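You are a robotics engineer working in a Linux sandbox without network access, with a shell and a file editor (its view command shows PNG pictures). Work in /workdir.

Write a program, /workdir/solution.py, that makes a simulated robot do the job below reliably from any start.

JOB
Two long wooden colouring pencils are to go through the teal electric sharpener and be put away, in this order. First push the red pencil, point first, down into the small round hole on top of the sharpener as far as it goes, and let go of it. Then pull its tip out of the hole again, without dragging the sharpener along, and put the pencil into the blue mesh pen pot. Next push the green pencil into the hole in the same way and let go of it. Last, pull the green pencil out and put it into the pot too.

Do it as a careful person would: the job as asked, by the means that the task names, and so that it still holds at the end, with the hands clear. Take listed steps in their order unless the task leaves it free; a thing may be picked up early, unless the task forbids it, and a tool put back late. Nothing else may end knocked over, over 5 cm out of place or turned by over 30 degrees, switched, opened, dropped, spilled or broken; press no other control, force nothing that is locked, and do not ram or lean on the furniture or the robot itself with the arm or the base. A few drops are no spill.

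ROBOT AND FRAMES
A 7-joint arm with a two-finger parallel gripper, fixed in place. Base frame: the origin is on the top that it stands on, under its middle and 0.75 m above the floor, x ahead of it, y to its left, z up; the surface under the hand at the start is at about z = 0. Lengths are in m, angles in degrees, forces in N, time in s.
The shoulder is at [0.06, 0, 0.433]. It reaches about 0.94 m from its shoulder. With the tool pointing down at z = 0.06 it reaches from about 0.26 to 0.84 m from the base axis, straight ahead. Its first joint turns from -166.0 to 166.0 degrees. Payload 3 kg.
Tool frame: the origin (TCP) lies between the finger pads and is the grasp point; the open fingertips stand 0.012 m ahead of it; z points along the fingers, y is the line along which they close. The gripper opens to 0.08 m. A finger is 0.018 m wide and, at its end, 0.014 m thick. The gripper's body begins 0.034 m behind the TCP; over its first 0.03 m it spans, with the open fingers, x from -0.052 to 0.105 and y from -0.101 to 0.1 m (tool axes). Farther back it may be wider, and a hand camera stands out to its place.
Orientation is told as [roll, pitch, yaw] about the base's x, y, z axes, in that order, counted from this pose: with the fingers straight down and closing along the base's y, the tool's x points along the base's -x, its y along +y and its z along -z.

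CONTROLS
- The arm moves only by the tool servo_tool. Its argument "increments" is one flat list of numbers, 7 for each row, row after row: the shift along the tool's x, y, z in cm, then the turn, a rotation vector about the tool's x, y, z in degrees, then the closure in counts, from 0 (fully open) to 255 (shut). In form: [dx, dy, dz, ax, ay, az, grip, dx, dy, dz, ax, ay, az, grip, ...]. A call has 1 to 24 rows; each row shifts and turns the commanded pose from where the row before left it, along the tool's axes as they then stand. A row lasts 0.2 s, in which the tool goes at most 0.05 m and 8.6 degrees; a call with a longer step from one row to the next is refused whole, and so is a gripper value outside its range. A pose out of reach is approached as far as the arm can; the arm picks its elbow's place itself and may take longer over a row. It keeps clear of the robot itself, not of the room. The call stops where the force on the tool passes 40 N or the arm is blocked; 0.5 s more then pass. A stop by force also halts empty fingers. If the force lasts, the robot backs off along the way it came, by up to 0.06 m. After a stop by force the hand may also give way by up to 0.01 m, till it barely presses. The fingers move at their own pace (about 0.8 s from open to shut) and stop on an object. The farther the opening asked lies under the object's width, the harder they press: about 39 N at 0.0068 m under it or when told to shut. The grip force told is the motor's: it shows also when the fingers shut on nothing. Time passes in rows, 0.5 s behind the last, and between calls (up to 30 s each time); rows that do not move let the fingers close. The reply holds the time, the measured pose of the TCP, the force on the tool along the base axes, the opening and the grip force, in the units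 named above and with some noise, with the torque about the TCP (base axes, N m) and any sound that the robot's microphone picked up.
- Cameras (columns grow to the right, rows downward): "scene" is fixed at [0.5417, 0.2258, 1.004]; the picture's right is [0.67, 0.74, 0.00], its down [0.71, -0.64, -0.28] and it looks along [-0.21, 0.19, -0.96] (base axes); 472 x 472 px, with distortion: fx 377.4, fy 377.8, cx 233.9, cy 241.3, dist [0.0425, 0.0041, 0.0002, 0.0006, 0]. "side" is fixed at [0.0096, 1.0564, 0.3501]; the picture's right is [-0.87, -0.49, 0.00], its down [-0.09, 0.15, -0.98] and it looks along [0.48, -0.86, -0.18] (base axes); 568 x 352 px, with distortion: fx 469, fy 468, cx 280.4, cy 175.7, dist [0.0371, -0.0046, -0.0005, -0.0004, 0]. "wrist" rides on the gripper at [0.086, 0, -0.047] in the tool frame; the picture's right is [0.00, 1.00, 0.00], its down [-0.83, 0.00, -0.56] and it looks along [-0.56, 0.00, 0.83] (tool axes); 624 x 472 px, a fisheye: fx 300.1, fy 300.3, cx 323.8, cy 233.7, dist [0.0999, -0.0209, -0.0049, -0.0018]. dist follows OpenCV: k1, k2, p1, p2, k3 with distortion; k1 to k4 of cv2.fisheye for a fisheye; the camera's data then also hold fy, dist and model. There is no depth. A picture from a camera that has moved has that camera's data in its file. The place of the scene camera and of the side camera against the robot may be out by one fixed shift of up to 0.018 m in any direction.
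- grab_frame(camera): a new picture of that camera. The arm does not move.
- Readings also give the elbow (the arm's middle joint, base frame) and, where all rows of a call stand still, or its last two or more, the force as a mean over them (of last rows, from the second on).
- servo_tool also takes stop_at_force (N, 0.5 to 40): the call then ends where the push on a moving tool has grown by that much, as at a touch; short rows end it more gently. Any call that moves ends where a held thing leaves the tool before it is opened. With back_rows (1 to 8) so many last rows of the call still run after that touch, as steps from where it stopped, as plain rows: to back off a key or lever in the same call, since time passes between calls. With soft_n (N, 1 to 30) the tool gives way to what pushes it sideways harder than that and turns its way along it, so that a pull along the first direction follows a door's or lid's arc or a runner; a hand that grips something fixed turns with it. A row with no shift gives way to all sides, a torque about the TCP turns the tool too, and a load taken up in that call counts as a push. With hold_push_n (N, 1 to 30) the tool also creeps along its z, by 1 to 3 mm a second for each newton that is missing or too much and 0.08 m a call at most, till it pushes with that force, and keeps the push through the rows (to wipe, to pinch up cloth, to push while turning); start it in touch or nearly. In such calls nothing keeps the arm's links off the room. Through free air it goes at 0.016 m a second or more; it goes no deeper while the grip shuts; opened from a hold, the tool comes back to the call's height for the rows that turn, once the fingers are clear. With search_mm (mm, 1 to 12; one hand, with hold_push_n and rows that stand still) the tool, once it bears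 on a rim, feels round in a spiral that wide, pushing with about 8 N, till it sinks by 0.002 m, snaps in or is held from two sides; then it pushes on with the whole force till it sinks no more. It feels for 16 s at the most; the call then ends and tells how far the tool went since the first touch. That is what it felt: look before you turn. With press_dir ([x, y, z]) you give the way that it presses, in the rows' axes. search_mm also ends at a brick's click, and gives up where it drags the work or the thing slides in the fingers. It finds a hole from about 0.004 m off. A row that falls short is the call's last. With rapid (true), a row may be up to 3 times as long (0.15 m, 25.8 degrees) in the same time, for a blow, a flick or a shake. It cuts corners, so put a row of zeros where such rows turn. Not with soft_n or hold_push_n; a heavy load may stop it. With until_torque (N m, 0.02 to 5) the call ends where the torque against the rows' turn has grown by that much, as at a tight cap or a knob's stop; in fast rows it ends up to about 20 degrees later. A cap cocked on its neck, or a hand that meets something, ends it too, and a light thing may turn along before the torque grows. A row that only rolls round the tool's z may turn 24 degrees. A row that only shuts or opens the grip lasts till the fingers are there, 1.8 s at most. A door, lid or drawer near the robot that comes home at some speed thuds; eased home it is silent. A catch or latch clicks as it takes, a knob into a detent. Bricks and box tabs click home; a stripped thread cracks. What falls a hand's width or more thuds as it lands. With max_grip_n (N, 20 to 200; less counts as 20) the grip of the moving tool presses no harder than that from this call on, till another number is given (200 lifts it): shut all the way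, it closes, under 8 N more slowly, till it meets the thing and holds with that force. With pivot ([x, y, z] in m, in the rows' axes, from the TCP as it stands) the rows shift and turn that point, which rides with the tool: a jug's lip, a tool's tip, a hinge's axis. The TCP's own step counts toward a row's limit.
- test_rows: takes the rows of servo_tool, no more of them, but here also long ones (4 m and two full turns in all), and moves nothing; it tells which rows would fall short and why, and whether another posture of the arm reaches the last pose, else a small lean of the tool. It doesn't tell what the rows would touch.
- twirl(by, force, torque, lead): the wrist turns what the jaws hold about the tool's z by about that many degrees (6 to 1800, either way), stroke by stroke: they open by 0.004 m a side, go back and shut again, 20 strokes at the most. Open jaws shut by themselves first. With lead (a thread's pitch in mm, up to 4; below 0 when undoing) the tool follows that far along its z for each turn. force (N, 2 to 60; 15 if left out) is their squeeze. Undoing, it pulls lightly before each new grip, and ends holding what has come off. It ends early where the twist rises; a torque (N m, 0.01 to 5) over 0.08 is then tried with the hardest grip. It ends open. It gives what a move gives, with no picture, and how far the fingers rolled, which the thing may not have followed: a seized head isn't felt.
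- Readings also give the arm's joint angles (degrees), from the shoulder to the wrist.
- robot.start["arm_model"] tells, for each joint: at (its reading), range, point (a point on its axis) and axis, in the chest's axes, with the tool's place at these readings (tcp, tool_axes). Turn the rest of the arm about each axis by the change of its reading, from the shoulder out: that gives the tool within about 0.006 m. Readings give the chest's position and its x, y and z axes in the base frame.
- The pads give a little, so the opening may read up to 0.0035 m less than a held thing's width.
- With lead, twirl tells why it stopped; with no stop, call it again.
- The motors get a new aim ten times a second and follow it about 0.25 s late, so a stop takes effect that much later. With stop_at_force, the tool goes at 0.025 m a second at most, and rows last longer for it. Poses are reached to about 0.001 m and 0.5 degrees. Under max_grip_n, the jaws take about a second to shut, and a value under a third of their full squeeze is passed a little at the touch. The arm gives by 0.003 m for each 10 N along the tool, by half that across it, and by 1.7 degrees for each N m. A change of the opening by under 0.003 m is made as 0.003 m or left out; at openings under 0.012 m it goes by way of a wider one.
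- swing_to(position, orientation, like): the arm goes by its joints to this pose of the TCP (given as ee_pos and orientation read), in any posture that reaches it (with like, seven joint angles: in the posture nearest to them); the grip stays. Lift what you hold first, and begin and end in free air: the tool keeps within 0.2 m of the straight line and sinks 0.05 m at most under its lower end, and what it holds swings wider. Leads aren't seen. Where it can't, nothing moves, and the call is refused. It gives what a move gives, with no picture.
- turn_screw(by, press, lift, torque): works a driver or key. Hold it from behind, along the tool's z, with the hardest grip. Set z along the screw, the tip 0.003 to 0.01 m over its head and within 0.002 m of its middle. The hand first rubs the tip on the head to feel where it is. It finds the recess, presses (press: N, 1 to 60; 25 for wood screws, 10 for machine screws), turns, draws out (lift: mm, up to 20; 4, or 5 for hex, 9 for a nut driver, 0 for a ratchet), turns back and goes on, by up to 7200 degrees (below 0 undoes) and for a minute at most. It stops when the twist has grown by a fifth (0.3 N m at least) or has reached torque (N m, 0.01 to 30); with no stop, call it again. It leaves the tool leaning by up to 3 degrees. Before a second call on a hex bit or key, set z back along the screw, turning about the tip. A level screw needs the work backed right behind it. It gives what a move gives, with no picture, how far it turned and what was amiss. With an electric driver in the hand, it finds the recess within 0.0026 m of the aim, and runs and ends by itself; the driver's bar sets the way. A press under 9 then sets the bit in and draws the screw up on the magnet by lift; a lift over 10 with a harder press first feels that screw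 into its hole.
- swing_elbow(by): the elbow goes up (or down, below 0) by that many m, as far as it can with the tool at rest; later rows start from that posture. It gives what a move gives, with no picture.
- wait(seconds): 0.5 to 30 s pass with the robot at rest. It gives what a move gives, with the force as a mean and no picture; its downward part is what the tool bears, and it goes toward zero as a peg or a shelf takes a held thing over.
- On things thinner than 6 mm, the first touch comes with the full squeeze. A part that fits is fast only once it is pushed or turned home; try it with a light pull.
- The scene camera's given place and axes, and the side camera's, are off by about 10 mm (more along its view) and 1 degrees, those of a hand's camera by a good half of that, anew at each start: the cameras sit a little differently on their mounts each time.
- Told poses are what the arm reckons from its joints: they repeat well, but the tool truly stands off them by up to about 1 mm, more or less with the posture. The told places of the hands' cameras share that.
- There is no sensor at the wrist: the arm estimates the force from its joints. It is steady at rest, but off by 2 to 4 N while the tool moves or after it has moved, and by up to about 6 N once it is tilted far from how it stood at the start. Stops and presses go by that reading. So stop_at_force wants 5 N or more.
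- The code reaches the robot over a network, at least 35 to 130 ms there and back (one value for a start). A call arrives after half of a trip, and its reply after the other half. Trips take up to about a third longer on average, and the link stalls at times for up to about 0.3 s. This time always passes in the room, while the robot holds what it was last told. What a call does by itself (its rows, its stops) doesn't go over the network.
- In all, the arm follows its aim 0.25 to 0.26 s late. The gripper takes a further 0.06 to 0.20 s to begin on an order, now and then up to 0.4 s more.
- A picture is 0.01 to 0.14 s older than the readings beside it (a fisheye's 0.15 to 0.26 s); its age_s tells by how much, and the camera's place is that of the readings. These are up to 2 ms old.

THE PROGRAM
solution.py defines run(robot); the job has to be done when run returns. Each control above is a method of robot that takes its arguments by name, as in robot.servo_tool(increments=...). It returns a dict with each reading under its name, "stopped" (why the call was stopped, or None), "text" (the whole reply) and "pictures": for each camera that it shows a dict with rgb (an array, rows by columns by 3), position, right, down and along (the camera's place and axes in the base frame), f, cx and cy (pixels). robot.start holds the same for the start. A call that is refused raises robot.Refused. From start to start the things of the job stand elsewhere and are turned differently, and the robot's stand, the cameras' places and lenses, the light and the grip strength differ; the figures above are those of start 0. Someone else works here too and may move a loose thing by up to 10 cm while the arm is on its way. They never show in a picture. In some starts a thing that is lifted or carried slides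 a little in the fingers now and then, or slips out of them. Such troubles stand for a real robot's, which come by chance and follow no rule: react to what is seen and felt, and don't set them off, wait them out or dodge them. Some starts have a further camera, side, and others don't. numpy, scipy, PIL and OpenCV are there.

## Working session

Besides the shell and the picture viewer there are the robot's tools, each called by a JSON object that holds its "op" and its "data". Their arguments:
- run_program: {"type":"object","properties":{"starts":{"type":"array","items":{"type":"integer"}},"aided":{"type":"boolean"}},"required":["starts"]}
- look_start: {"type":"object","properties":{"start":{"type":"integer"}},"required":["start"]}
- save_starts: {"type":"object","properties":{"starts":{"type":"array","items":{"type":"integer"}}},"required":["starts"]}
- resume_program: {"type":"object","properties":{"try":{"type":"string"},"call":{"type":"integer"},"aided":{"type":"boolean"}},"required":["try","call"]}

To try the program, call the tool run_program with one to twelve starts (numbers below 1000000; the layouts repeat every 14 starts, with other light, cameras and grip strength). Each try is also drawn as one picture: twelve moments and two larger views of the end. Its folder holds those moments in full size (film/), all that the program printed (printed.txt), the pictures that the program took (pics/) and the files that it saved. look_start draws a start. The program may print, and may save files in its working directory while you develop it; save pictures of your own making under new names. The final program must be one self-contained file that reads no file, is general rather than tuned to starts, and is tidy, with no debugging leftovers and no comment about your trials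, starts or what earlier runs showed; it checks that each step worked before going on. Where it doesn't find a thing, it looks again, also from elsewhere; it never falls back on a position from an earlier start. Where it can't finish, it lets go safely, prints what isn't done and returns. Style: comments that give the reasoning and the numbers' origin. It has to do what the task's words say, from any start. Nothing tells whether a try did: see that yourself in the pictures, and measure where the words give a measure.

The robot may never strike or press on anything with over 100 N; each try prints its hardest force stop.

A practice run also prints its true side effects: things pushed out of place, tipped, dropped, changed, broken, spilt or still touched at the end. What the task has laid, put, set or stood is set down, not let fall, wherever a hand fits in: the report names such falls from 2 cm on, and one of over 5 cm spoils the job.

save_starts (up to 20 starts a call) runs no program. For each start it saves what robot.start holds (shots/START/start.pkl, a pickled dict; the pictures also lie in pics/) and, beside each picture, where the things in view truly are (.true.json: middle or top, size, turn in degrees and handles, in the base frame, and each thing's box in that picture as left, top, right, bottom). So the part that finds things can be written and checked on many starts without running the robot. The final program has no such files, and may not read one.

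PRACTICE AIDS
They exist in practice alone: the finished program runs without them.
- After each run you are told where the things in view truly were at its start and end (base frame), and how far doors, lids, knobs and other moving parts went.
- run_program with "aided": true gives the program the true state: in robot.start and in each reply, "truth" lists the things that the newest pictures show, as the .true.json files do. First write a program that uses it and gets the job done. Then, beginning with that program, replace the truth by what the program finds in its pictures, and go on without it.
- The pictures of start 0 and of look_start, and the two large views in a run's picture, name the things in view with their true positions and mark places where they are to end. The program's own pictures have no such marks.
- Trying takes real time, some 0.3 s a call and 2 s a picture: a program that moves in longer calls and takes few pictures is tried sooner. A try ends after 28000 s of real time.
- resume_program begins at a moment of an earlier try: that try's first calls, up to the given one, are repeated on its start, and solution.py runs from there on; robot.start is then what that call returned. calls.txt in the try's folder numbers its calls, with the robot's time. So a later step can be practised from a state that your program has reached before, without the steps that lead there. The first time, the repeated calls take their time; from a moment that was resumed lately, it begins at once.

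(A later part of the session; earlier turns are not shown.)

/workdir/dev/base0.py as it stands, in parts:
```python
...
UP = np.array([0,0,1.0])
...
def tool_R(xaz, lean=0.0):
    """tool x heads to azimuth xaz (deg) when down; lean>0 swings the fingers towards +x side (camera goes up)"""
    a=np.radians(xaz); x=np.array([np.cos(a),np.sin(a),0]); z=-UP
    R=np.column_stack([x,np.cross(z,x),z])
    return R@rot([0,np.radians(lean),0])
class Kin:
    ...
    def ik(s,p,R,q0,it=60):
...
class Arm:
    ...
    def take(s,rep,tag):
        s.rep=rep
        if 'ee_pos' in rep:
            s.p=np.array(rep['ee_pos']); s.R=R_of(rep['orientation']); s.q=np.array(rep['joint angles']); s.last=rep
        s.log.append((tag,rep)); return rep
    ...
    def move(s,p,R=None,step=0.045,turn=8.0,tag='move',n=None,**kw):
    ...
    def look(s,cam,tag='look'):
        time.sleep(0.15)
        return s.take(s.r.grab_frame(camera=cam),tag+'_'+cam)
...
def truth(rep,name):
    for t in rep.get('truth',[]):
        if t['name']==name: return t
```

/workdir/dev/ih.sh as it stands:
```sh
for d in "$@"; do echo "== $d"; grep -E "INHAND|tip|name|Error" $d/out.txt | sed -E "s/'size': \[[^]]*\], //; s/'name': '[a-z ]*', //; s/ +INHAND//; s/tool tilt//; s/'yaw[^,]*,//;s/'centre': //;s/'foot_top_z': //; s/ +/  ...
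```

```bash
cd /workdir; bash dev/ih.sh runs/005_*
```

```text
== runs/005_start1
 [-24.7 0.2 16.2] 90 12.0 0.007| [-25.2 0.2 16.3] 90 12.0 0.007| [-24.5 0.1 17.3] 180 77.8 0.006| [-24.4 -0.5 17.5] 180 77.9 0.006| [-24.6 0.1 17.4] 180 77.9 0.006| [-23.9 -0.3 16.8] 179 77.9 0.006|tip {[0.496, 0.14, 0.169], 'tilt': 179, [0.081, 0.256]}|tip {[0.495, 0.137, 0.168], 'tilt': 177, [0.081, 0.256]}| [-55.9 -0.8 13.3] 178 77.9 0.0065| [-55.5 -0.5 13.2] 178 77.9 0.0065| [-55.7 -0.4 13.4] 178 77.9 0.0065| [-55.1 -0.5 13.2] 178 77.9 0.0065| [-55.3 -0. 12.3] 155 56.0 0.0065|{[0.533, 0.547, 0.075], 'tilt': 145, [0.001, 0.15]}|
== runs/005_start10

== runs/005_start13
 [-24.7 0.2 15.6] 90 11.6 0.0068| [-25.2 -0.4 16. ] 90 11.7 0.0068| [-25.3 -0.4 15.7] 180 77.9 0.0068| [-25.6 0.2 15. ] 179 77.8 0.0068| [-25.3 -0.5 15.5] 179 77.8 0.0068| [-25.7 0.5 16.1] 179 77.9 0.0068|tip {[0.561, 0.254, 0.168], 'tilt': 179, [0.081, 0.256]}|tip {[0.566, 0.25, 0.168], 'tilt': 174, [0.081, 0.255]}| [-55.8 -0.3 9.8] 173 78.0 0.0068| [-56.3 0.3 10.2] 173 78.0 0.0068| [-56.4 -0.3 10.1] 174 78.1 0.0068| [-56.2 -0.1 9.6] 174 78.2 0.0068| [-56.1 0.3 6.6] 149 56.1 0.0068|{[0.502, 0.6, 0.075], 'tilt': 144, [0.001, 0.149]}|
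== runs/005_start2
 [-24.6 0.3 15.5] 90 12.0 0.0068| [-24.5 0.5 16.2] 90 12.0 0.0068| [-24.5 -0.3 17.1] 180 77.8 0.006| [-24.1 -0.2 16.4] 180 77.9 0.006| [-24.1 0.1 16.6] 180 78.0 0.006| [-24.8 0.4 17.1] 180 78.0 0.006|tip {[0.539, 0.198, 0.168], 'tilt': 180, [0.081, 0.256]}|tip {[0.537, 0.192, 0.168], 'tilt': 174, [0.081, 0.256]}| [-55.4 0.1 13.3] 176 77.9 0.0062| [-55.4 -0.4 13.7] 176 77.9 0.0062| [-56. -0.2 13.4] 176 77.8 0.0062| [-56.1 -0.3 14.1] 176 77.8 0.0062| [-57.8 -0.5 13.3] 153 56.2 0.0062|{[0.653, 0.608, 0.075], 'tilt': 144, [0.001, 0.149]}|
== runs/005_start22

== runs/005_start3
 [-24. 0.3 16.5] 90 12.0 0.0068| [-23.9 -0.4 18.4] 91 11.9 0.0058| [-24.1 0.4 18.3] 179 78.2 0.0058| [-25. 0. 18.2] 179 78.1 0.0058| [-23.5 0.5 18.8] 179 78.2 0.0058| [-24.2 0.4 17.5] 180 78.2 0.0058|tip {[0.55, 0.25, 0.184], 'tilt': 180, [0.096, 0.271]}|tip {[0.552, 0.249, 0.168], 'tilt': 177, [0.081, 0.256]}| [-56.4 0.5 11.2] 177 78.0 0.0061| [-56.3 -0.1 11.2] 177 78.0 0.0061| [-55.8 -0. 11.8] 177 77.9 0.0061| [-55.3 -0.4 10.8] 177 77.9 0.0061| [-56.3 0.3 10.4] 154 55.8 0.0061|{[0.656, 0.608, 0.076], 'tilt': 145, [0.001, 0.15]}|
== runs/005_start4
 [-25. -0.6 15.9] 90 12.0 0.0067| [-24.9 0.1 16. ] 90 12.0 0.0067| [-25.3 0.2 15.9] 180 78.0 0.0067| [-24.7 -0.5 15.9] 180 77.9 0.0067| [-25. 0.5 15.8] 180 77.9 0.0067| [-25.4 0.2 16.4] 179 78.0 0.0067|tip {[0.516, 0.229, 0.168], 'tilt': 179, [0.081, 0.256]}|tip {[0.524, 0.228, 0.168], 'tilt': 173, [0.08, 0.255]}| [-55.4 -0.2 9.6] 173 78.1 0.0067| [-55.7 0.2 9.8] 174 78.1 0.0067| [-55.4 0.2 10.1] 173 78.0 0.0067| [-55.2 -0.3 9.3] 173 78.0 0.0067| [-55.4 -0.4 7.6] 151 56.3 0.0059|{[0.504, 0.394, 0.075], 'tilt': 145, [0.001, 0.15]}|
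== runs/005_start5
 [-24.3 0.1 16.6] 90 12.3 0.0068| [-24.5 0.2 16.6] 90 12.3 0.0068| [-25.1 -0.5 16.9] 180 78.2 0.0068| [-24.3 0. 17.1] 180 78.2 0.0068| [-25.2 0.1 16.7] 180 78.2 0.0068| [-24.3 -0.6 16.4] 180 78.2 0.0068|tip {[0.576, 0.174, 0.184], 'tilt': 180, [0.096, 0.271]}|tip {[0.575, 0.171, 0.168], 'tilt': 178, [0.081, 0.256]}| [-55.4 -0.3 13.4] 178 77.8 0.0062| [-56.2 0.7 13.4] 178 77.8 0.0062| [-55.2 0.1 13.2] 178 77.9 0.0062| [-55.7 0.3 13.5] 178 78.0 0.0062| [-55.7 0.3 11.2] 154 55.9 0.0062|{[0.499, 0.531, 0.075], 'tilt': 144, [0.001, 0.149]}|
== runs/005_start7
```

```bash
cd /workdir; grep -nE "stopped" runs/005_start4/out.txt | cut -c1-330; echo; grep -E "stopped" runs/005_start3/out.txt runs/005_start5/out.txt | cut -c1-200; cat > dev/t.py <<'E'
exec(open('dev/base0.py').read())
for st in (3,5,1):
    L=pickle.load(open(f'runs/005_start{st}/log.pkl','rb'))
    for i,(t,r) in enumerate(L):
        if t=='in_wrist':
            for j in (i-3,i-1): print(st,L[j][1]['ee_pos'],L[j][1]['orientation'],L[j][1]['wrist_force'],L[j][1]['wrist_torque'])
            print(truth(r,'colouring pencil'),truth(r,"sharpener's mouth"))
s=pickle.load(open('shots/7/start.pkl','rb')); k=Kin(s)
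for hole in ([0.581,0.293],[0.77,0.094],[0.561,0.254]):
    az0=np.degrees(np.arctan2(hole[1],hole[0]-0.06)); h=-105
    R=tool_R(az0+h,65); f=np.array([np.cos(np.radians(az0+h)),np.sin(np.radians(az0+h)),0])
    print(k.ik(np.array([*hole,0.45])-f*0.2,R,[az0+25,10,0,120,-70,80,-40]))
E
python3 dev/t.py
```

```text
12:move t 24.2 p [0.3124 0.3259 0.014 ] err [0.9546 0.3454 9.    ] [-0.07  0.07 -0.18] q [ 27.4  45.2  16.4 142.4  -4.2  -5.1 -91.3] F [0.1, -2.2, 1.0] w 0.0332 0.1 stopped in row 7: the force on the tool passed its limit at 40 N (the readings are from after the stop); the commanded pose is now the measured one []
25:move t 40.4 p [0.5083 0.2365 0.1963] err [ 0.301  -0.0488 13.3   ] [-0.03  0.03  0.04] q [ 39.9  33.5   9.7 127.  -86.5  84.2 -19.9] F [0.3, -1.6, 0.1] w 0.0067 44.1 stopped in row 16: the force on the tool changed by as much as was asked; the commanded pose now lies on the row's line, as far along as the tool got []
43:move t 60.8 p [0.5211 0.3914 0.1313] err [0.0411 0.355  2.8583] [-0.09 -0.29 -0.19] q [  36.4   39.3   12.6  118.  -110.    52.2  -30. ] F [2.3, 0.0, -2.6] w 0.0059 43.6 stopped in row 10: the force on the tool changed by as much as was asked; the commanded pose now lies on the row's line, as far along as the tool got []

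runs/005_start3/out.txt:move t 26.2 p [0.3112 0.3261 0.014 ] err [-0.2454  0.5454  9.    ] [-0.07 -0.07 -0.1 ] q [ 27.4  45.2  15.7 142.5  -8.8  -5.3 -87.6] F [-0.4, 0.2, 1.8] w 0.0331 0.1 stopped in 
runs/005_start3/out.txt:move t 42.1 p [0.5413 0.2585 0.2113] err [ 0.3673  0.0221 28.3   ] [-0.12 -0.16  0.13] q [ 45.1  34.3   3.3 121.4 -85.3  81.2 -24.6] F [-1.2, -1.3, 0.9] w 0.0058 34.6 stopped i
runs/005_start3/out.txt:move t 63.8 p [0.672  0.6068 0.1354] err [ 0.7436 -0.2688  6.9583] [-0.04  0.2  -0.13] q [ 44.3  81.9  14.9  40.4 -86.8  49.4 -76.4] F [-0.6, -0.4, 0.9] w 0.0061 34.9 stopped i
runs/005_start5/out.txt:move t 27.2 p [0.3122 0.2549 0.0139] err [0.7546 0.3454 8.9   ] [ 0.07 -0.21  0.06] q [ 19.4  44.   15.3 150.1  -6.1 -10.4 -98.3] F [0.2, -0.7, 1.6] w 0.0328 0.1 stopped in row
runs/005_start5/out.txt:move t 43.9 p [0.5686 0.1823 0.2111] err [ 0.4729 -0.2885 28.1   ] [-0.17 -0.11 -0.07] q [ 33.4  34.    6.9 122.3 -86.3  82.9 -24.1] F [0.4, 1.5, 2.5] w 0.0068 43.7 stopped in 
runs/005_start5/out.txt:move t 66.2 p [0.516  0.5345 0.1364] err [-0.3093  0.777   7.9583] [0.39 0.11 0.21] q [  40.3   50.1   18.3   98.7 -107.2   52.2  -43.1] F [-1.0, 1.9, 2.7] w 0.0062 44.5 stoppe
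3 [0.5404, 0.2586, 0.2478] [0.0, 78.2, 137.3] [-0.9, -0.8, 0.0] [-0.21, -0.35, 0.31]
3 [0.5413, 0.2585, 0.2113] [-0.1, 78.2, 137.2] [-1.2, -1.3, 0.9] [-0.08, -0.28, 0.27]
{'name': 'colouring pencil', 'centre': [0.55, 0.25, 0.184], 'size': [0.008, 0.007, 0.175], 'yaw': -103.0, 'tilt': 180, 'foot_top_z': [0.096, 0.271]} {'name': "sharpener's mouth", 'top': [0.549, 0.251, 0.08], 'size': [0.01, 0.01], 'yaw': 126.0}
5 [0.5681, 0.1828, 0.2481] [0.0, 78.2, 128.7] [-1.6, 2.2, 2.8] [0.17, 0.24, -0.13]
5 [0.5686, 0.1823, 0.2111] [0.1, 78.2, 128.7] [0.4, 1.5, 2.5] [0.24, 0.38, -0.35]
{'name': 'colouring pencil', 'centre': [0.576, 0.174, 0.184], 'size': [0.008, 0.007, 0.175], 'yaw': -141.0, 'tilt': 180, 'foot_top_z': [0.096, 0.271]} {'name': "sharpener's mouth", 'top': [0.575, 0.174, 0.08], 'size': [0.01, 0.01], 'yaw': -9.0}
1 [0.4888, 0.1484, 0.2477] [-0.1, 77.9, 127.7] [0.1, 1.1, -1.0] [-0.06, -0.07, 0.19]
1 [0.4888, 0.1488, 0.1959] [-0.1, 77.9, 127.7] [0.6, 1.3, -1.4] [-0.07, 0.01, 0.0]
{'name': 'colouring pencil', 'centre': [0.496, 0.14, 0.169], 'size': [0.008, 0.007, 0.175], 'yaw': -112.0, 'tilt': 179, 'foot_top_z': [0.081, 0.256]} {'name': "sharpener's mouth", 'top': [0.495, 0.14, 0.08], 'size': [0.01, 0.01], 'yaw': -87.0}
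(array([ 75.2452,  70.6128, -55.4924,  30.    ,  -9.2019, 122.8069, -74.457 ]), False)
(array([ 49.2532,  71.8735, -50.3384,  30.    , -10.4605, 114.8826, -76.3829]), False)
(array([ 59.9253,  53.5094,  -1.2325,  44.7702, -49.1665, 126.6571, -56.9801]), True)
```

```bash
cd /workdir; ls; ls dev runs; cat dev/base0.py
```

```text
dev
pics
runs
shots
solution.py
start0
dev:
base0.py
ih.sh
ov.py
pr.sh
s.png
scene_a.png
scene_b.png
sheet.py
side_a.png
t.py
wrist_a.png
wrist_b.png
x1.py
x2.py

runs:
002_start0
003_start1
003_start10
003_start11
003_start12
003_start2
003_start3
003_start4
003_start5
003_start6
003_start7
003_start8
003_start9
004_start8
005_start1
005_start10
005_start13
005_start2
005_start22
005_start3
005_start4
005_start5
005_start7
import numpy as np, cv2, pickle, time
from scipy.spatial.transform import Rotation as Rot
from scipy.optimize import least_squares
np.set_printoptions(precision=4, suppress=True, linewidth=160)
DOWN = np.diag([-1.0, 1.0, -1.0])
UP = np.array([0,0,1.0])
def unit(v):
    v=np.asarray(v,float); return v/np.linalg.norm(v,axis=-1,keepdims=True)
def rot(v): return Rot.from_rotvec(v).as_matrix()
def rvec(R): return Rot.from_matrix(R).as_rotvec()
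def R_of(o): return Rot.from_euler('xyz',o,degrees=True).as_matrix()@DOWN
def o_of(R): return Rot.from_matrix(R@DOWN).as_euler('xyz',degrees=True)
def tool_R(xaz, lean=0.0):
    """tool x heads to azimuth xaz (deg) when down; lean>0 swings the fingers towards +x side (camera goes up)"""
    a=np.radians(xaz); x=np.array([np.cos(a),np.sin(a),0]); z=-UP
    R=np.column_stack([x,np.cross(z,x),z])
    return R@rot([0,np.radians(lean),0])
class Kin:
    def __init__(s,start):
        m=start['arm_model']; c=np.array(start['chest position']); A=np.array(start['chest axes']).T
        s.at=np.array(m['at']); s.rng=np.array(m['range'])
        s.pt=np.array(m['point'])@A.T+c; s.ax=unit(np.array(m['axis'])@A.T)
        s.tcp=A@np.array(m['tcp'])+c; s.R=A@np.array(m['tool_axes']).T
    def fk(s,q):
        R=np.eye(3); t=np.zeros(3); P=[];W=[]
        Rs=Rot.from_rotvec(s.ax*np.radians(np.asarray(q)-s.at)[:,None]).as_matrix()
        for i in range(7):
            P.append(R@s.pt[i]+t); W.append(R@s.ax[i])
            t=t+R@(s.pt[i]-Rs[i]@s.pt[i]); R=R@Rs[i]
        return R@s.tcp+t, R@s.R, np.array(P), np.array(W)
    def ik(s,p,R,q0,it=60):
        q=np.array(q0,float)
        for k in range(it):
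            pc,Rc,P,W=s.fk(q)
            e=np.r_[p-pc,0.3*rvec(R@Rc.T)]
            if np.linalg.norm(e)<2e-4: return q,True
            J=np.vstack([np.cross(W,pc-P).T,0.3*W.T])
            free=np.ones(7)
            for _ in range(2):
                Jf=J*free
                dq=np.degrees(Jf.T@np.linalg.solve(Jf@Jf.T+1e-4*np.eye(6),e))
                free[((q<=s.rng[:,0])&(dq<0))|((q>=s.rng[:,1])&(dq>0))]=0
            dq*=min(1,15/np.abs(dq).max())
            q=np.clip(q+dq,s.rng[:,0],s.rng[:,1])
        return q,False
class Arm:
    def __init__(s,robot):
        s.r=robot; s.log=[]; s.grip=0; s.take(robot.start,'start'); s.kin=Kin(robot.start); s.ap,s.aR=s.p,s.R
    def take(s,rep,tag):
        s.rep=rep
        if 'ee_pos' in rep:
            s.p=np.array(rep['ee_pos']); s.R=R_of(rep['orientation']); s.q=np.array(rep['joint angles']); s.last=rep
        s.log.append((tag,rep)); return rep
    def rows(s,p,R,step=0.045,turn=8.0,n=None):
        w=rvec(s.aR.T@R); d=p-s.ap
        n=n or max(1,int(np.ceil(max(np.linalg.norm(d)/step,np.degrees(np.linalg.norm(w))/turn))))
        out=[]
        for k in range(n):
            Rk=s.aR@rot(w*k/n)
            out.append([*(Rk.T@d/n*100),*np.degrees(w/n),s.grip])
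        return out
    def move(s,p,R=None,step=0.045,turn=8.0,tag='move',n=None,**kw):
        p=np.array(p,float); R=s.aR if R is None else R
        rows=s.rows(p,R,step,turn,n)
        if not kw: rows.append([0,0,0,0,0,0,s.grip])
        for i in range(0,len(rows),24):
            rep=s.take(s.r.servo_tool(increments=[float(x) for r in rows[i:i+24] for x in r],**kw),tag)
            if rep['stopped']: break
        s.ap,s.aR=(s.p,s.R) if rep['stopped'] else (p,R)
        print(tag,'t',rep['clock'],'p',s.p,'err',(s.p-p)*1000,np.degrees(rvec(s.R@R.T)).round(2),'q',s.q,'F',rep['wrist_force'],'w',rep['width'],rep['grip_force'],rep['stopped'],list(rep.get('pictures',{})))
        return rep
    def jaws(s,g,**kw):
        s.grip=g
        rep=s.take(s.r.servo_tool(increments=[0,0,0,0,0,0,g]*3,**kw),'jaws')
        print('jaws',rep['clock'],s.p,rep['width'],rep['grip_force'],rep['wrist_force'],rep['stopped']); return rep
    def look(s,cam,tag='look'):
        time.sleep(0.15)
        return s.take(s.r.grab_frame(camera=cam),tag+'_'+cam)
    def swing(s,p,R,like=None,tag='swing'):
        kw={} if like is None else dict(like=[float(x) for x in like])
        rep=s.take(s.r.swing_to(position=[float(x) for x in p],orientation=[float(x) for x in o_of(R)],**kw),tag); s.ap,s.aR=np.array(p),R
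        print(tag,'t',rep['clock'],'p',s.p,'err',(s.p-p)*1000,np.degrees(rvec(s.R@R.T)).round(2),'q',s.q,'F',rep['wrist_force'],'w',rep['width'],rep['stopped'])
        return rep
    def dump(s):
        pickle.dump(s.log,open('log.pkl','wb'))
def truth(rep,name):
    for t in rep.get('truth',[]):
        if t['name']==name: return t
```

```bash
cd /workdir; cat dev/x2.py; cat dev/sheet.py; cat dev/ih.sh; cat dev/pr.sh
```

```text
def run(robot):
    import sys; sys.stdout=open('out.txt','w',buffering=1)
    A=Arm(robot)
    try: go(A,robot)
    finally: A.dump()
def go(A,robot):
    T=lambda n: (lambda t: np.array(t.get('centre',t.get('top'))))(next(truth(r,n) for _,r in A.log[::-1] if truth(r,n)))
    def view(cxy,z,off,lean,tag):
        az=np.degrees(np.arctan2(cxy[1],cxy[0]-0.06)); R=tool_R(az+180+off,lean)
        c=R@[0.086,0,-0.047]
        A.move([cxy[0]-c[0],cxy[1]-c[1],z],R); A.look('wrist',tag)
    def inhand(n):
        t=truth(A.rep,n)
        if t: print('   INHAND',(A.R.T@(np.array(t['centre'])-A.p)*1000).round(1),t['tilt'],'tool tilt',np.degrees(np.arccos(-A.R[2,2])).round(1),A.last['width'])
    A.move([*A.p[:2],0.45])
    c=np.array([0.48,0.33])
    view(c+[0.02,0.12],0.45,-50,30,'s')
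    view(c+[-0.15,-0.10],0.45,20,5,'s')
    view(c+[0.08,-0.08],0.45,110,30,'s'); A.look('scene','s')
    hole=T("sharpener's mouth")
    az0=np.degrees(np.arctan2(hole[1],hole[0]-0.06))
    for h in (-105,-40):
        R=tool_R(az0+h,65); f=np.array([np.cos(np.radians(az0+h)),np.sin(np.radians(az0+h)),0])
        A.swing(np.array([*hole[:2],0.45])-f*0.2,R,[az0+25,10,0,120,-70,80,-40]); A.move(A.ap); A.look('wrist','lamp')
    for name,ln in (('colouring pencil',0.175),):
        d=np.array([-1,1,0])/2**.5; th=12; R=tool_R(-45,-th)
        for z in (0.2,0.09):
            g=T(name)+d*(ln/2-0.115)
            A.move([*g[:2],z],tool_R(-45,20 if z>0.1 else -th)); A.look('wrist','hover')
        g=T(name)+d*(ln/2-0.115)
        A.grip=150
        A.move([*g[:2],0.022],R)
        A.move([*g[:2],0.005],R,stop_at_force=6,step=0.002)
        A.move(A.p+UP*0.0005,R)
        A.jaws(255); A.look('wrist','grip'); inhand(name)
        A.move([*g[:2],0.1],R); A.look('wrist','lift'); inhand(name)
        A.move([*g[:2],0.3],R)
        hole=T("sharpener's mouth")
        az0=np.degrees(np.arctan2(hole[1],hole[0]-0.06))
        R=tool_R(az0-70,90-th)
        f=np.array([np.cos(np.radians(az0-70)),np.sin(np.radians(az0-70)),0])
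        p=np.array([*hole[:2],0.118+0.115])-f*0.011
        A.swing(p+UP*0.05-f*0.1,R,[az0+20,30,0,120,-90,77,-25]); A.look('wrist','swung'); inhand(name)
        hole=T("sharpener's mouth"); p=np.array([*hole[:2],0.118+0.115])-f*0.011
        A.move(p+UP*0.025-f*0.04+R[:,1]*0.03,R); A.look('wrist','side'); inhand(name)
        A.move(p+UP*0.015,R); A.look('wrist','over'); inhand(name)
        A.move(p-UP*0.05,R,stop_at_force=8,step=0.004); A.look('wrist','in'); inhand(name); print('tip',truth(A.rep,name))
        A.jaws(60); p=A.p.copy()
        A.move(p-f*0.04+UP*0.03,R); A.look('wrist','stand'); print('tip',truth(A.rep,name))
        A.move(p-f*0.04+UP*0.03+R[:,1]*0.03,R); A.look('wrist','stand')
        c=T(name); hole=T("sharpener's mouth"); th_=np.array([*hole[:2],0.108]); d=unit(c-th_); g=c+d*(0.145-0.0875)
        q=np.array([*hole[:2],g[2]])+f*((g-th_)@f-0.003)
        A.move(q-f*0.03,R); A.move(q,R); A.look('wrist','stand')
        A.jaws(255); A.look('wrist','regrip'); inhand(name)
        A.move(A.p+UP*0.05,R,step=0.005); A.look('wrist','out'); inhand(name)
        pot=T('pen pot')
        az0=np.degrees(np.arctan2(pot[1],pot[0]-0.06))
        R=tool_R(az0-50,90-th)
        f=np.array([np.cos(np.radians(az0-50)),np.sin(np.radians(az0-50)),0])
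        A.move(np.array([*pot[:2],0.3])-f*0.09,R); A.look('wrist','pot'); inhand(name)
        pot=T('pen pot')
        A.move(np.array([*pot[:2],0.28])-f*0.004,R); A.look('wrist','pot'); inhand(name)
        R=tool_R(az0-50,90-th-22)
        p=np.array([*pot[:2],0.004+0.145*np.cos(np.radians(22))])+f*(-0.02+0.145*np.sin(np.radians(22))-0.004)
        A.move(p+UP*0.02,R,step=0.015,turn=3)
        A.move(p-UP*0.01,R,stop_at_force=6,step=0.003); A.look('wrist','potin'); inhand(name)
        A.jaws(190)
        A.move(A.p-R[:,2]*0.05+UP*0.02,R); A.grip=0
        A.move(A.p+UP*0.06,R); A.look('wrist','end'); print(truth(A.rep,name))
import sys,cv2,numpy as np,glob
# sheet.py run cols scale idx...
run,cols,sc=sys.argv[1],int(sys.argv[2]),float(sys.argv[3])
ims=[]
for i in sys.argv[4:]:
    f=sorted(glob.glob(f'{run}/pics/{i}*.png'))[-1]
    im=cv2.resize(cv2.imread(f),None,fx=sc,fy=sc,interpolation=cv2.INTER_AREA if sc<1 else cv2.INTER_CUBIC); cv2.putText(im,i,(5,20),0,0.7,(0,0,255),2); ims.append(im)
H=max(i.shape[0] for i in ims);W=max(i.shape[1] for i in ims)
out=np.zeros(((len(ims)+cols-1)//cols*H,cols*W,3),np.uint8)
for k,im in enumerate(ims): out[k//cols*H:k//cols*H+im.shape[0],k%cols*W:k%cols*W+im.shape[1]]=im
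cv2.imwrite('dev/s.png',out)
for d in "$@"; do echo "== $d"; grep -E "INHAND|tip|name|Error" $d/out.txt | sed -E "s/'size': \[[^]]*\], //; s/'name': '[a-z ]*', //; s/ +INHAND//; s/tool tilt//; s/'yaw[^,]*,//;s/'centre': //;s/'foot_top_z': //; s/ +/ /g" | tr '\n' '|'; echo; done
#!/bin/bash
# print a run's log with truth lines shortened
sed -E "s/, \{'name': \"sharpener's.*//; s/'size': \[[^]]*\], //g" $1/printed.txt | cut -c1-260
```

```bash
cd /workdir; ls runs/005_start3 runs/005_start3/pics; python3 dev/sheet.py runs/005_start3 3 0.9 $(ls runs/005_start3/pics/*.png | head -6 | xargs -n1 basename | cut -c1-3)
```

```text
runs/005_start3:
calls.txt
film
film.png
log.pkl
out.txt
pics
printed.txt
solution.py

runs/005_start3/pics:
000_scene.json
000_scene.png
000_side.json
000_side.png
000_wrist.json
000_wrist.png
003_wrist.json
003_wrist.png
006_wrist.json
006_wrist.png
008_wrist.json
008_wrist.png
009_scene.json
009_scene.png
012_wrist.json
012_wrist.png
016_wrist.json
016_wrist.png
018_wrist.json
018_wrist.png
021_wrist.json
021_wrist.png
027_wrist.json
027_wrist.png
029_wrist.json
029_wrist.png
033_wrist.json
033_wrist.png
035_wrist.json
035_wrist.png
037_wrist.json
037_wrist.png
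040_wrist.json
040_wrist.png
043_wrist.json
043_wrist.png
045_wrist.json
045_wrist.png
049_wrist.json
049_wrist.png
051_wrist.json
051_wrist.png
054_wrist.json
054_wrist.png
056_wrist.json
056_wrist.png
058_wrist.json
058_wrist.png
062_wrist.json
062_wrist.png
067_wrist.json
067_wrist.png
```

View /workdir/dev/s.png

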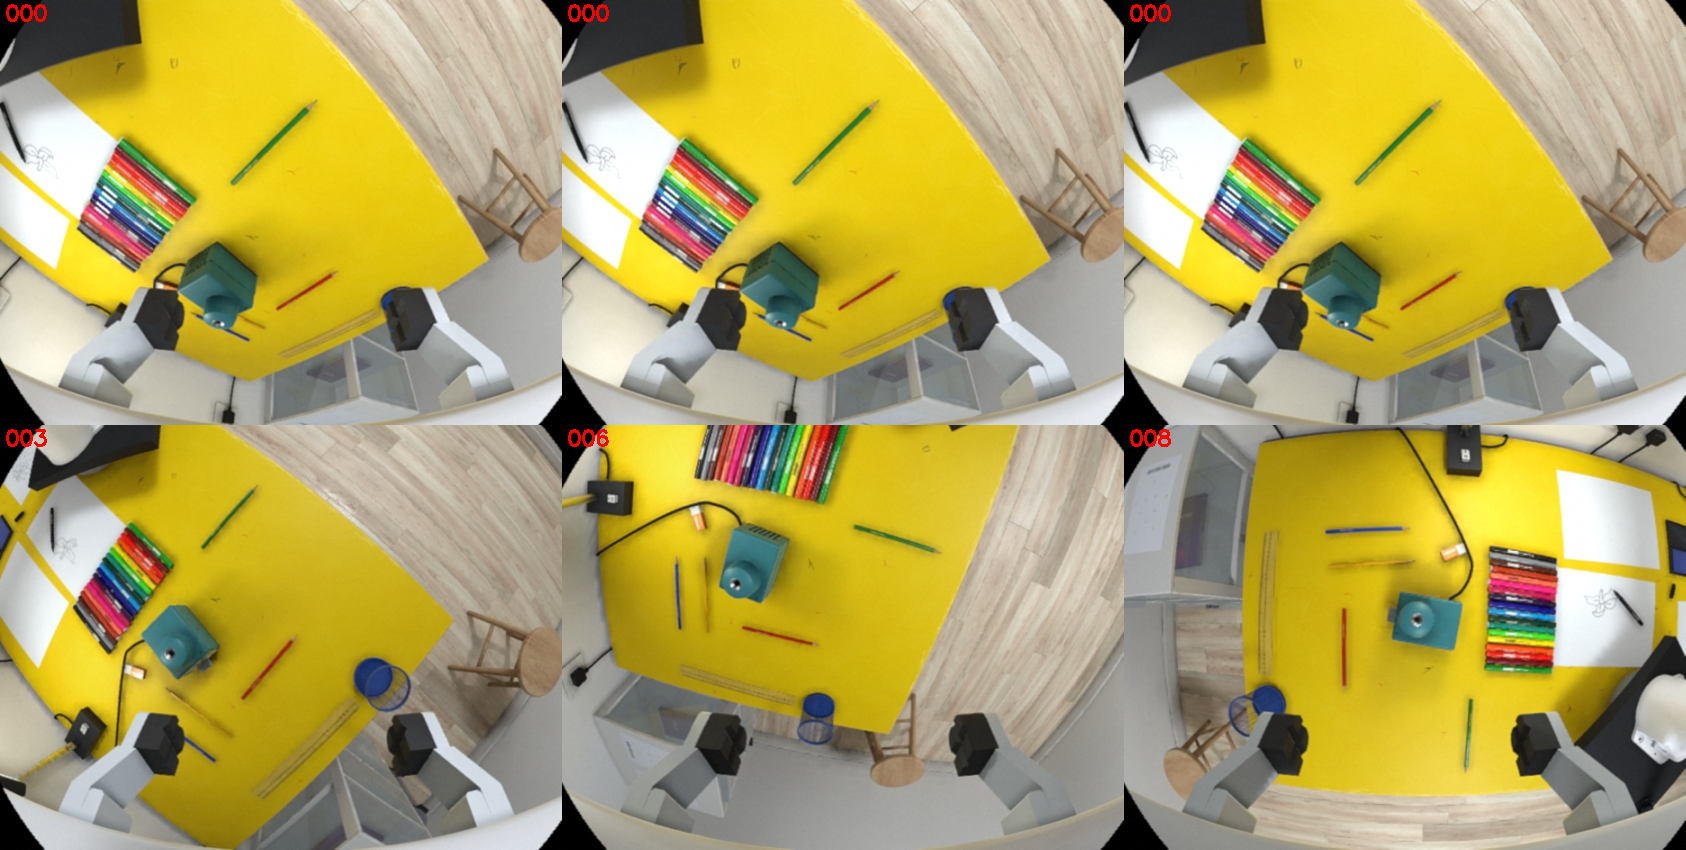

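```bash
cd /workdir; python3 dev/sheet.py runs/005_start3 4 0.75 018 021 027 029 033 035 037 040 043 045 049 051 054 056 058 067
```

```text
(no output)
```

View /workdir/dev/s.png

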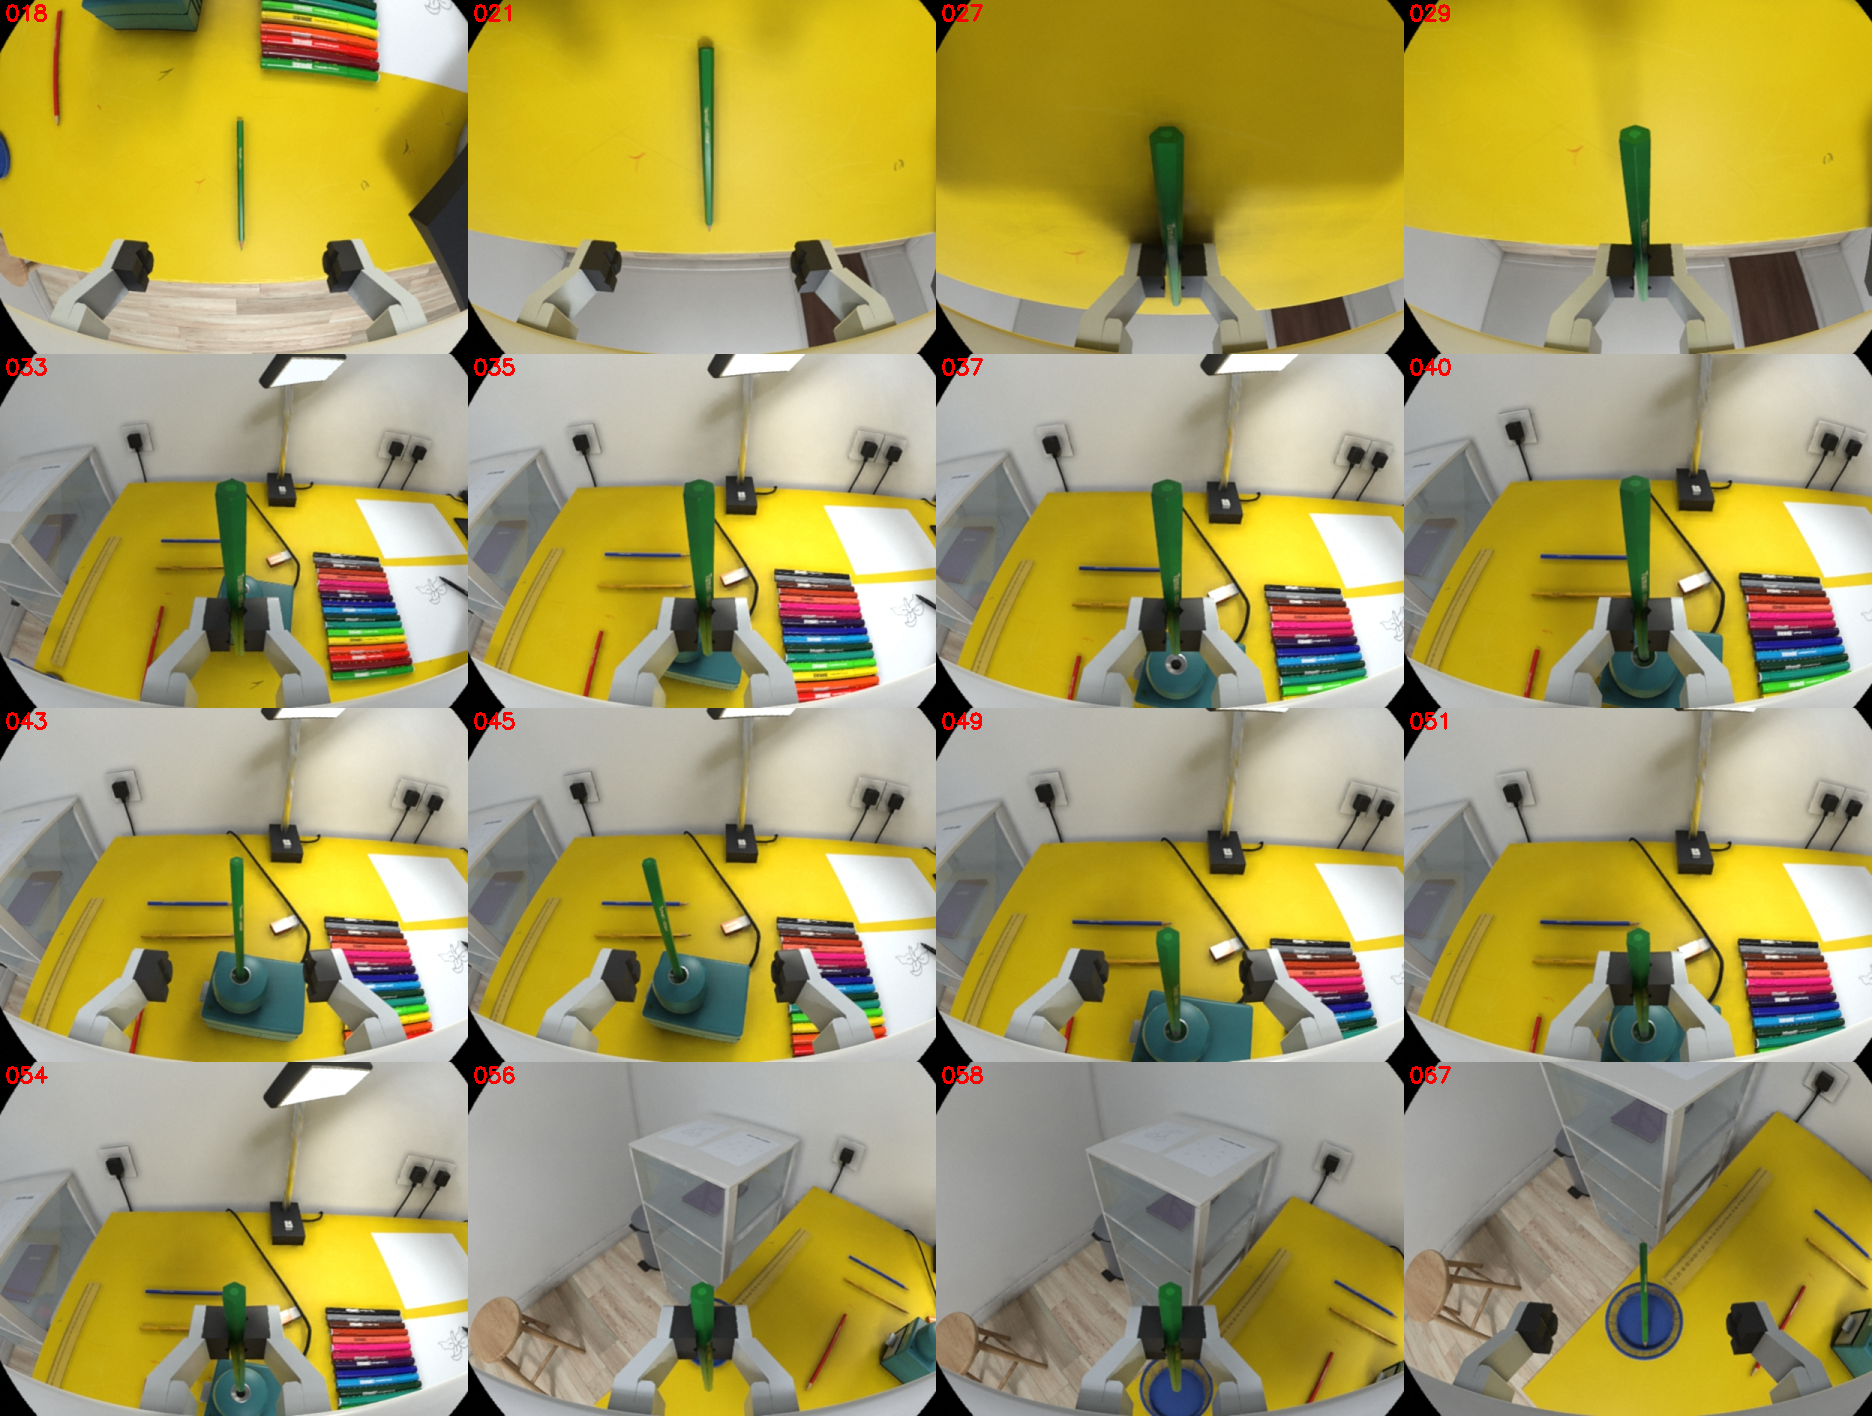

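```bash
cd /workdir; sed -n 28,45p runs/005_start3/calls.txt | cut -c1-200; cat > dev/x3.py <<'EOF'
class Arm2(Arm):
    def __init__(s,robot):
        s.r=robot; s.log=[]; s.grip=255; s.take(robot.start,'start'); s.ap,s.aR=s.p,s.R
def run(robot):
    import sys; sys.stdout=open('out.txt','w',buffering=1)
    A=Arm2(robot)
    name='colouring pencil'
    T=lambda n: (lambda t: np.array(t.get('centre',t.get('top'))))(next(truth(r,n) for _,r in A.log[::-1] if truth(r,n)))
    def state(tag):
        A.look('wrist',tag); t=truth(A.rep,name)
        c=np.array(t['centre'])
        print('##',tag,'tipz %.4f'%(c[2]-0.0875),'cen-hole',((c-T("sharpener's mouth"))[:2]*1000).round(1),'tilt',t['tilt'],'inhand',(A.R.T@(c-A.p)*1000).round(1),'hole',T("sharpener's mouth"),'F',A.last['wrist_force'],A.last['stopped'])
    state('begin')
    p0=A.p.copy(); R=A.R.copy(); y=R[:,1]; f=np.cross(y,UP); f=f*np.sign(f@R[:,2])
    for off,F in (((0,0),8),((0,0),16),((0,1.5),8),((0,-1.5),8),((1.5,0),8),((-1.5,0),8),((0,3),8),((0,3),20),((-3,0),8),((-3,0),20),((3,0),20)):
        c=T(name); h=T("sharpener's mouth")
        p=A.p.copy(); p[:2]+=(h-c)[:2]; p+=(f*off[0]+y*off[1])/1000; p[2]=p0[2]
        A.move(p,R); state('over %s'%(off,))
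        A.move(p-UP*0.06,R,stop_at_force=F,step=0.004); state('in %s %s'%(off,F))
        A.move(p,R,step=0.01); A.look('wrist')
EOF
cat dev/base0.py dev/x3.py > solution.py
```

```text
28 36.2 s grab_frame
29 37.5 s servo_tool
30 37.7 s grab_frame
31 38.9 s servo_tool
32 39.1 s grab_frame
33 42.1 s servo_tool
34 42.4 s grab_frame
35 44.1 s servo_tool
36 45.3 s servo_tool
37 45.5 s grab_frame
38 46.6 s servo_tool
39 46.8 s grab_frame
40 47.8 s servo_tool
41 48.8 s servo_tool
42 49.0 s grab_frame
43 50.8 s servo_tool
44 51.1 s grab_frame
45 54.0 s servo_tool
```

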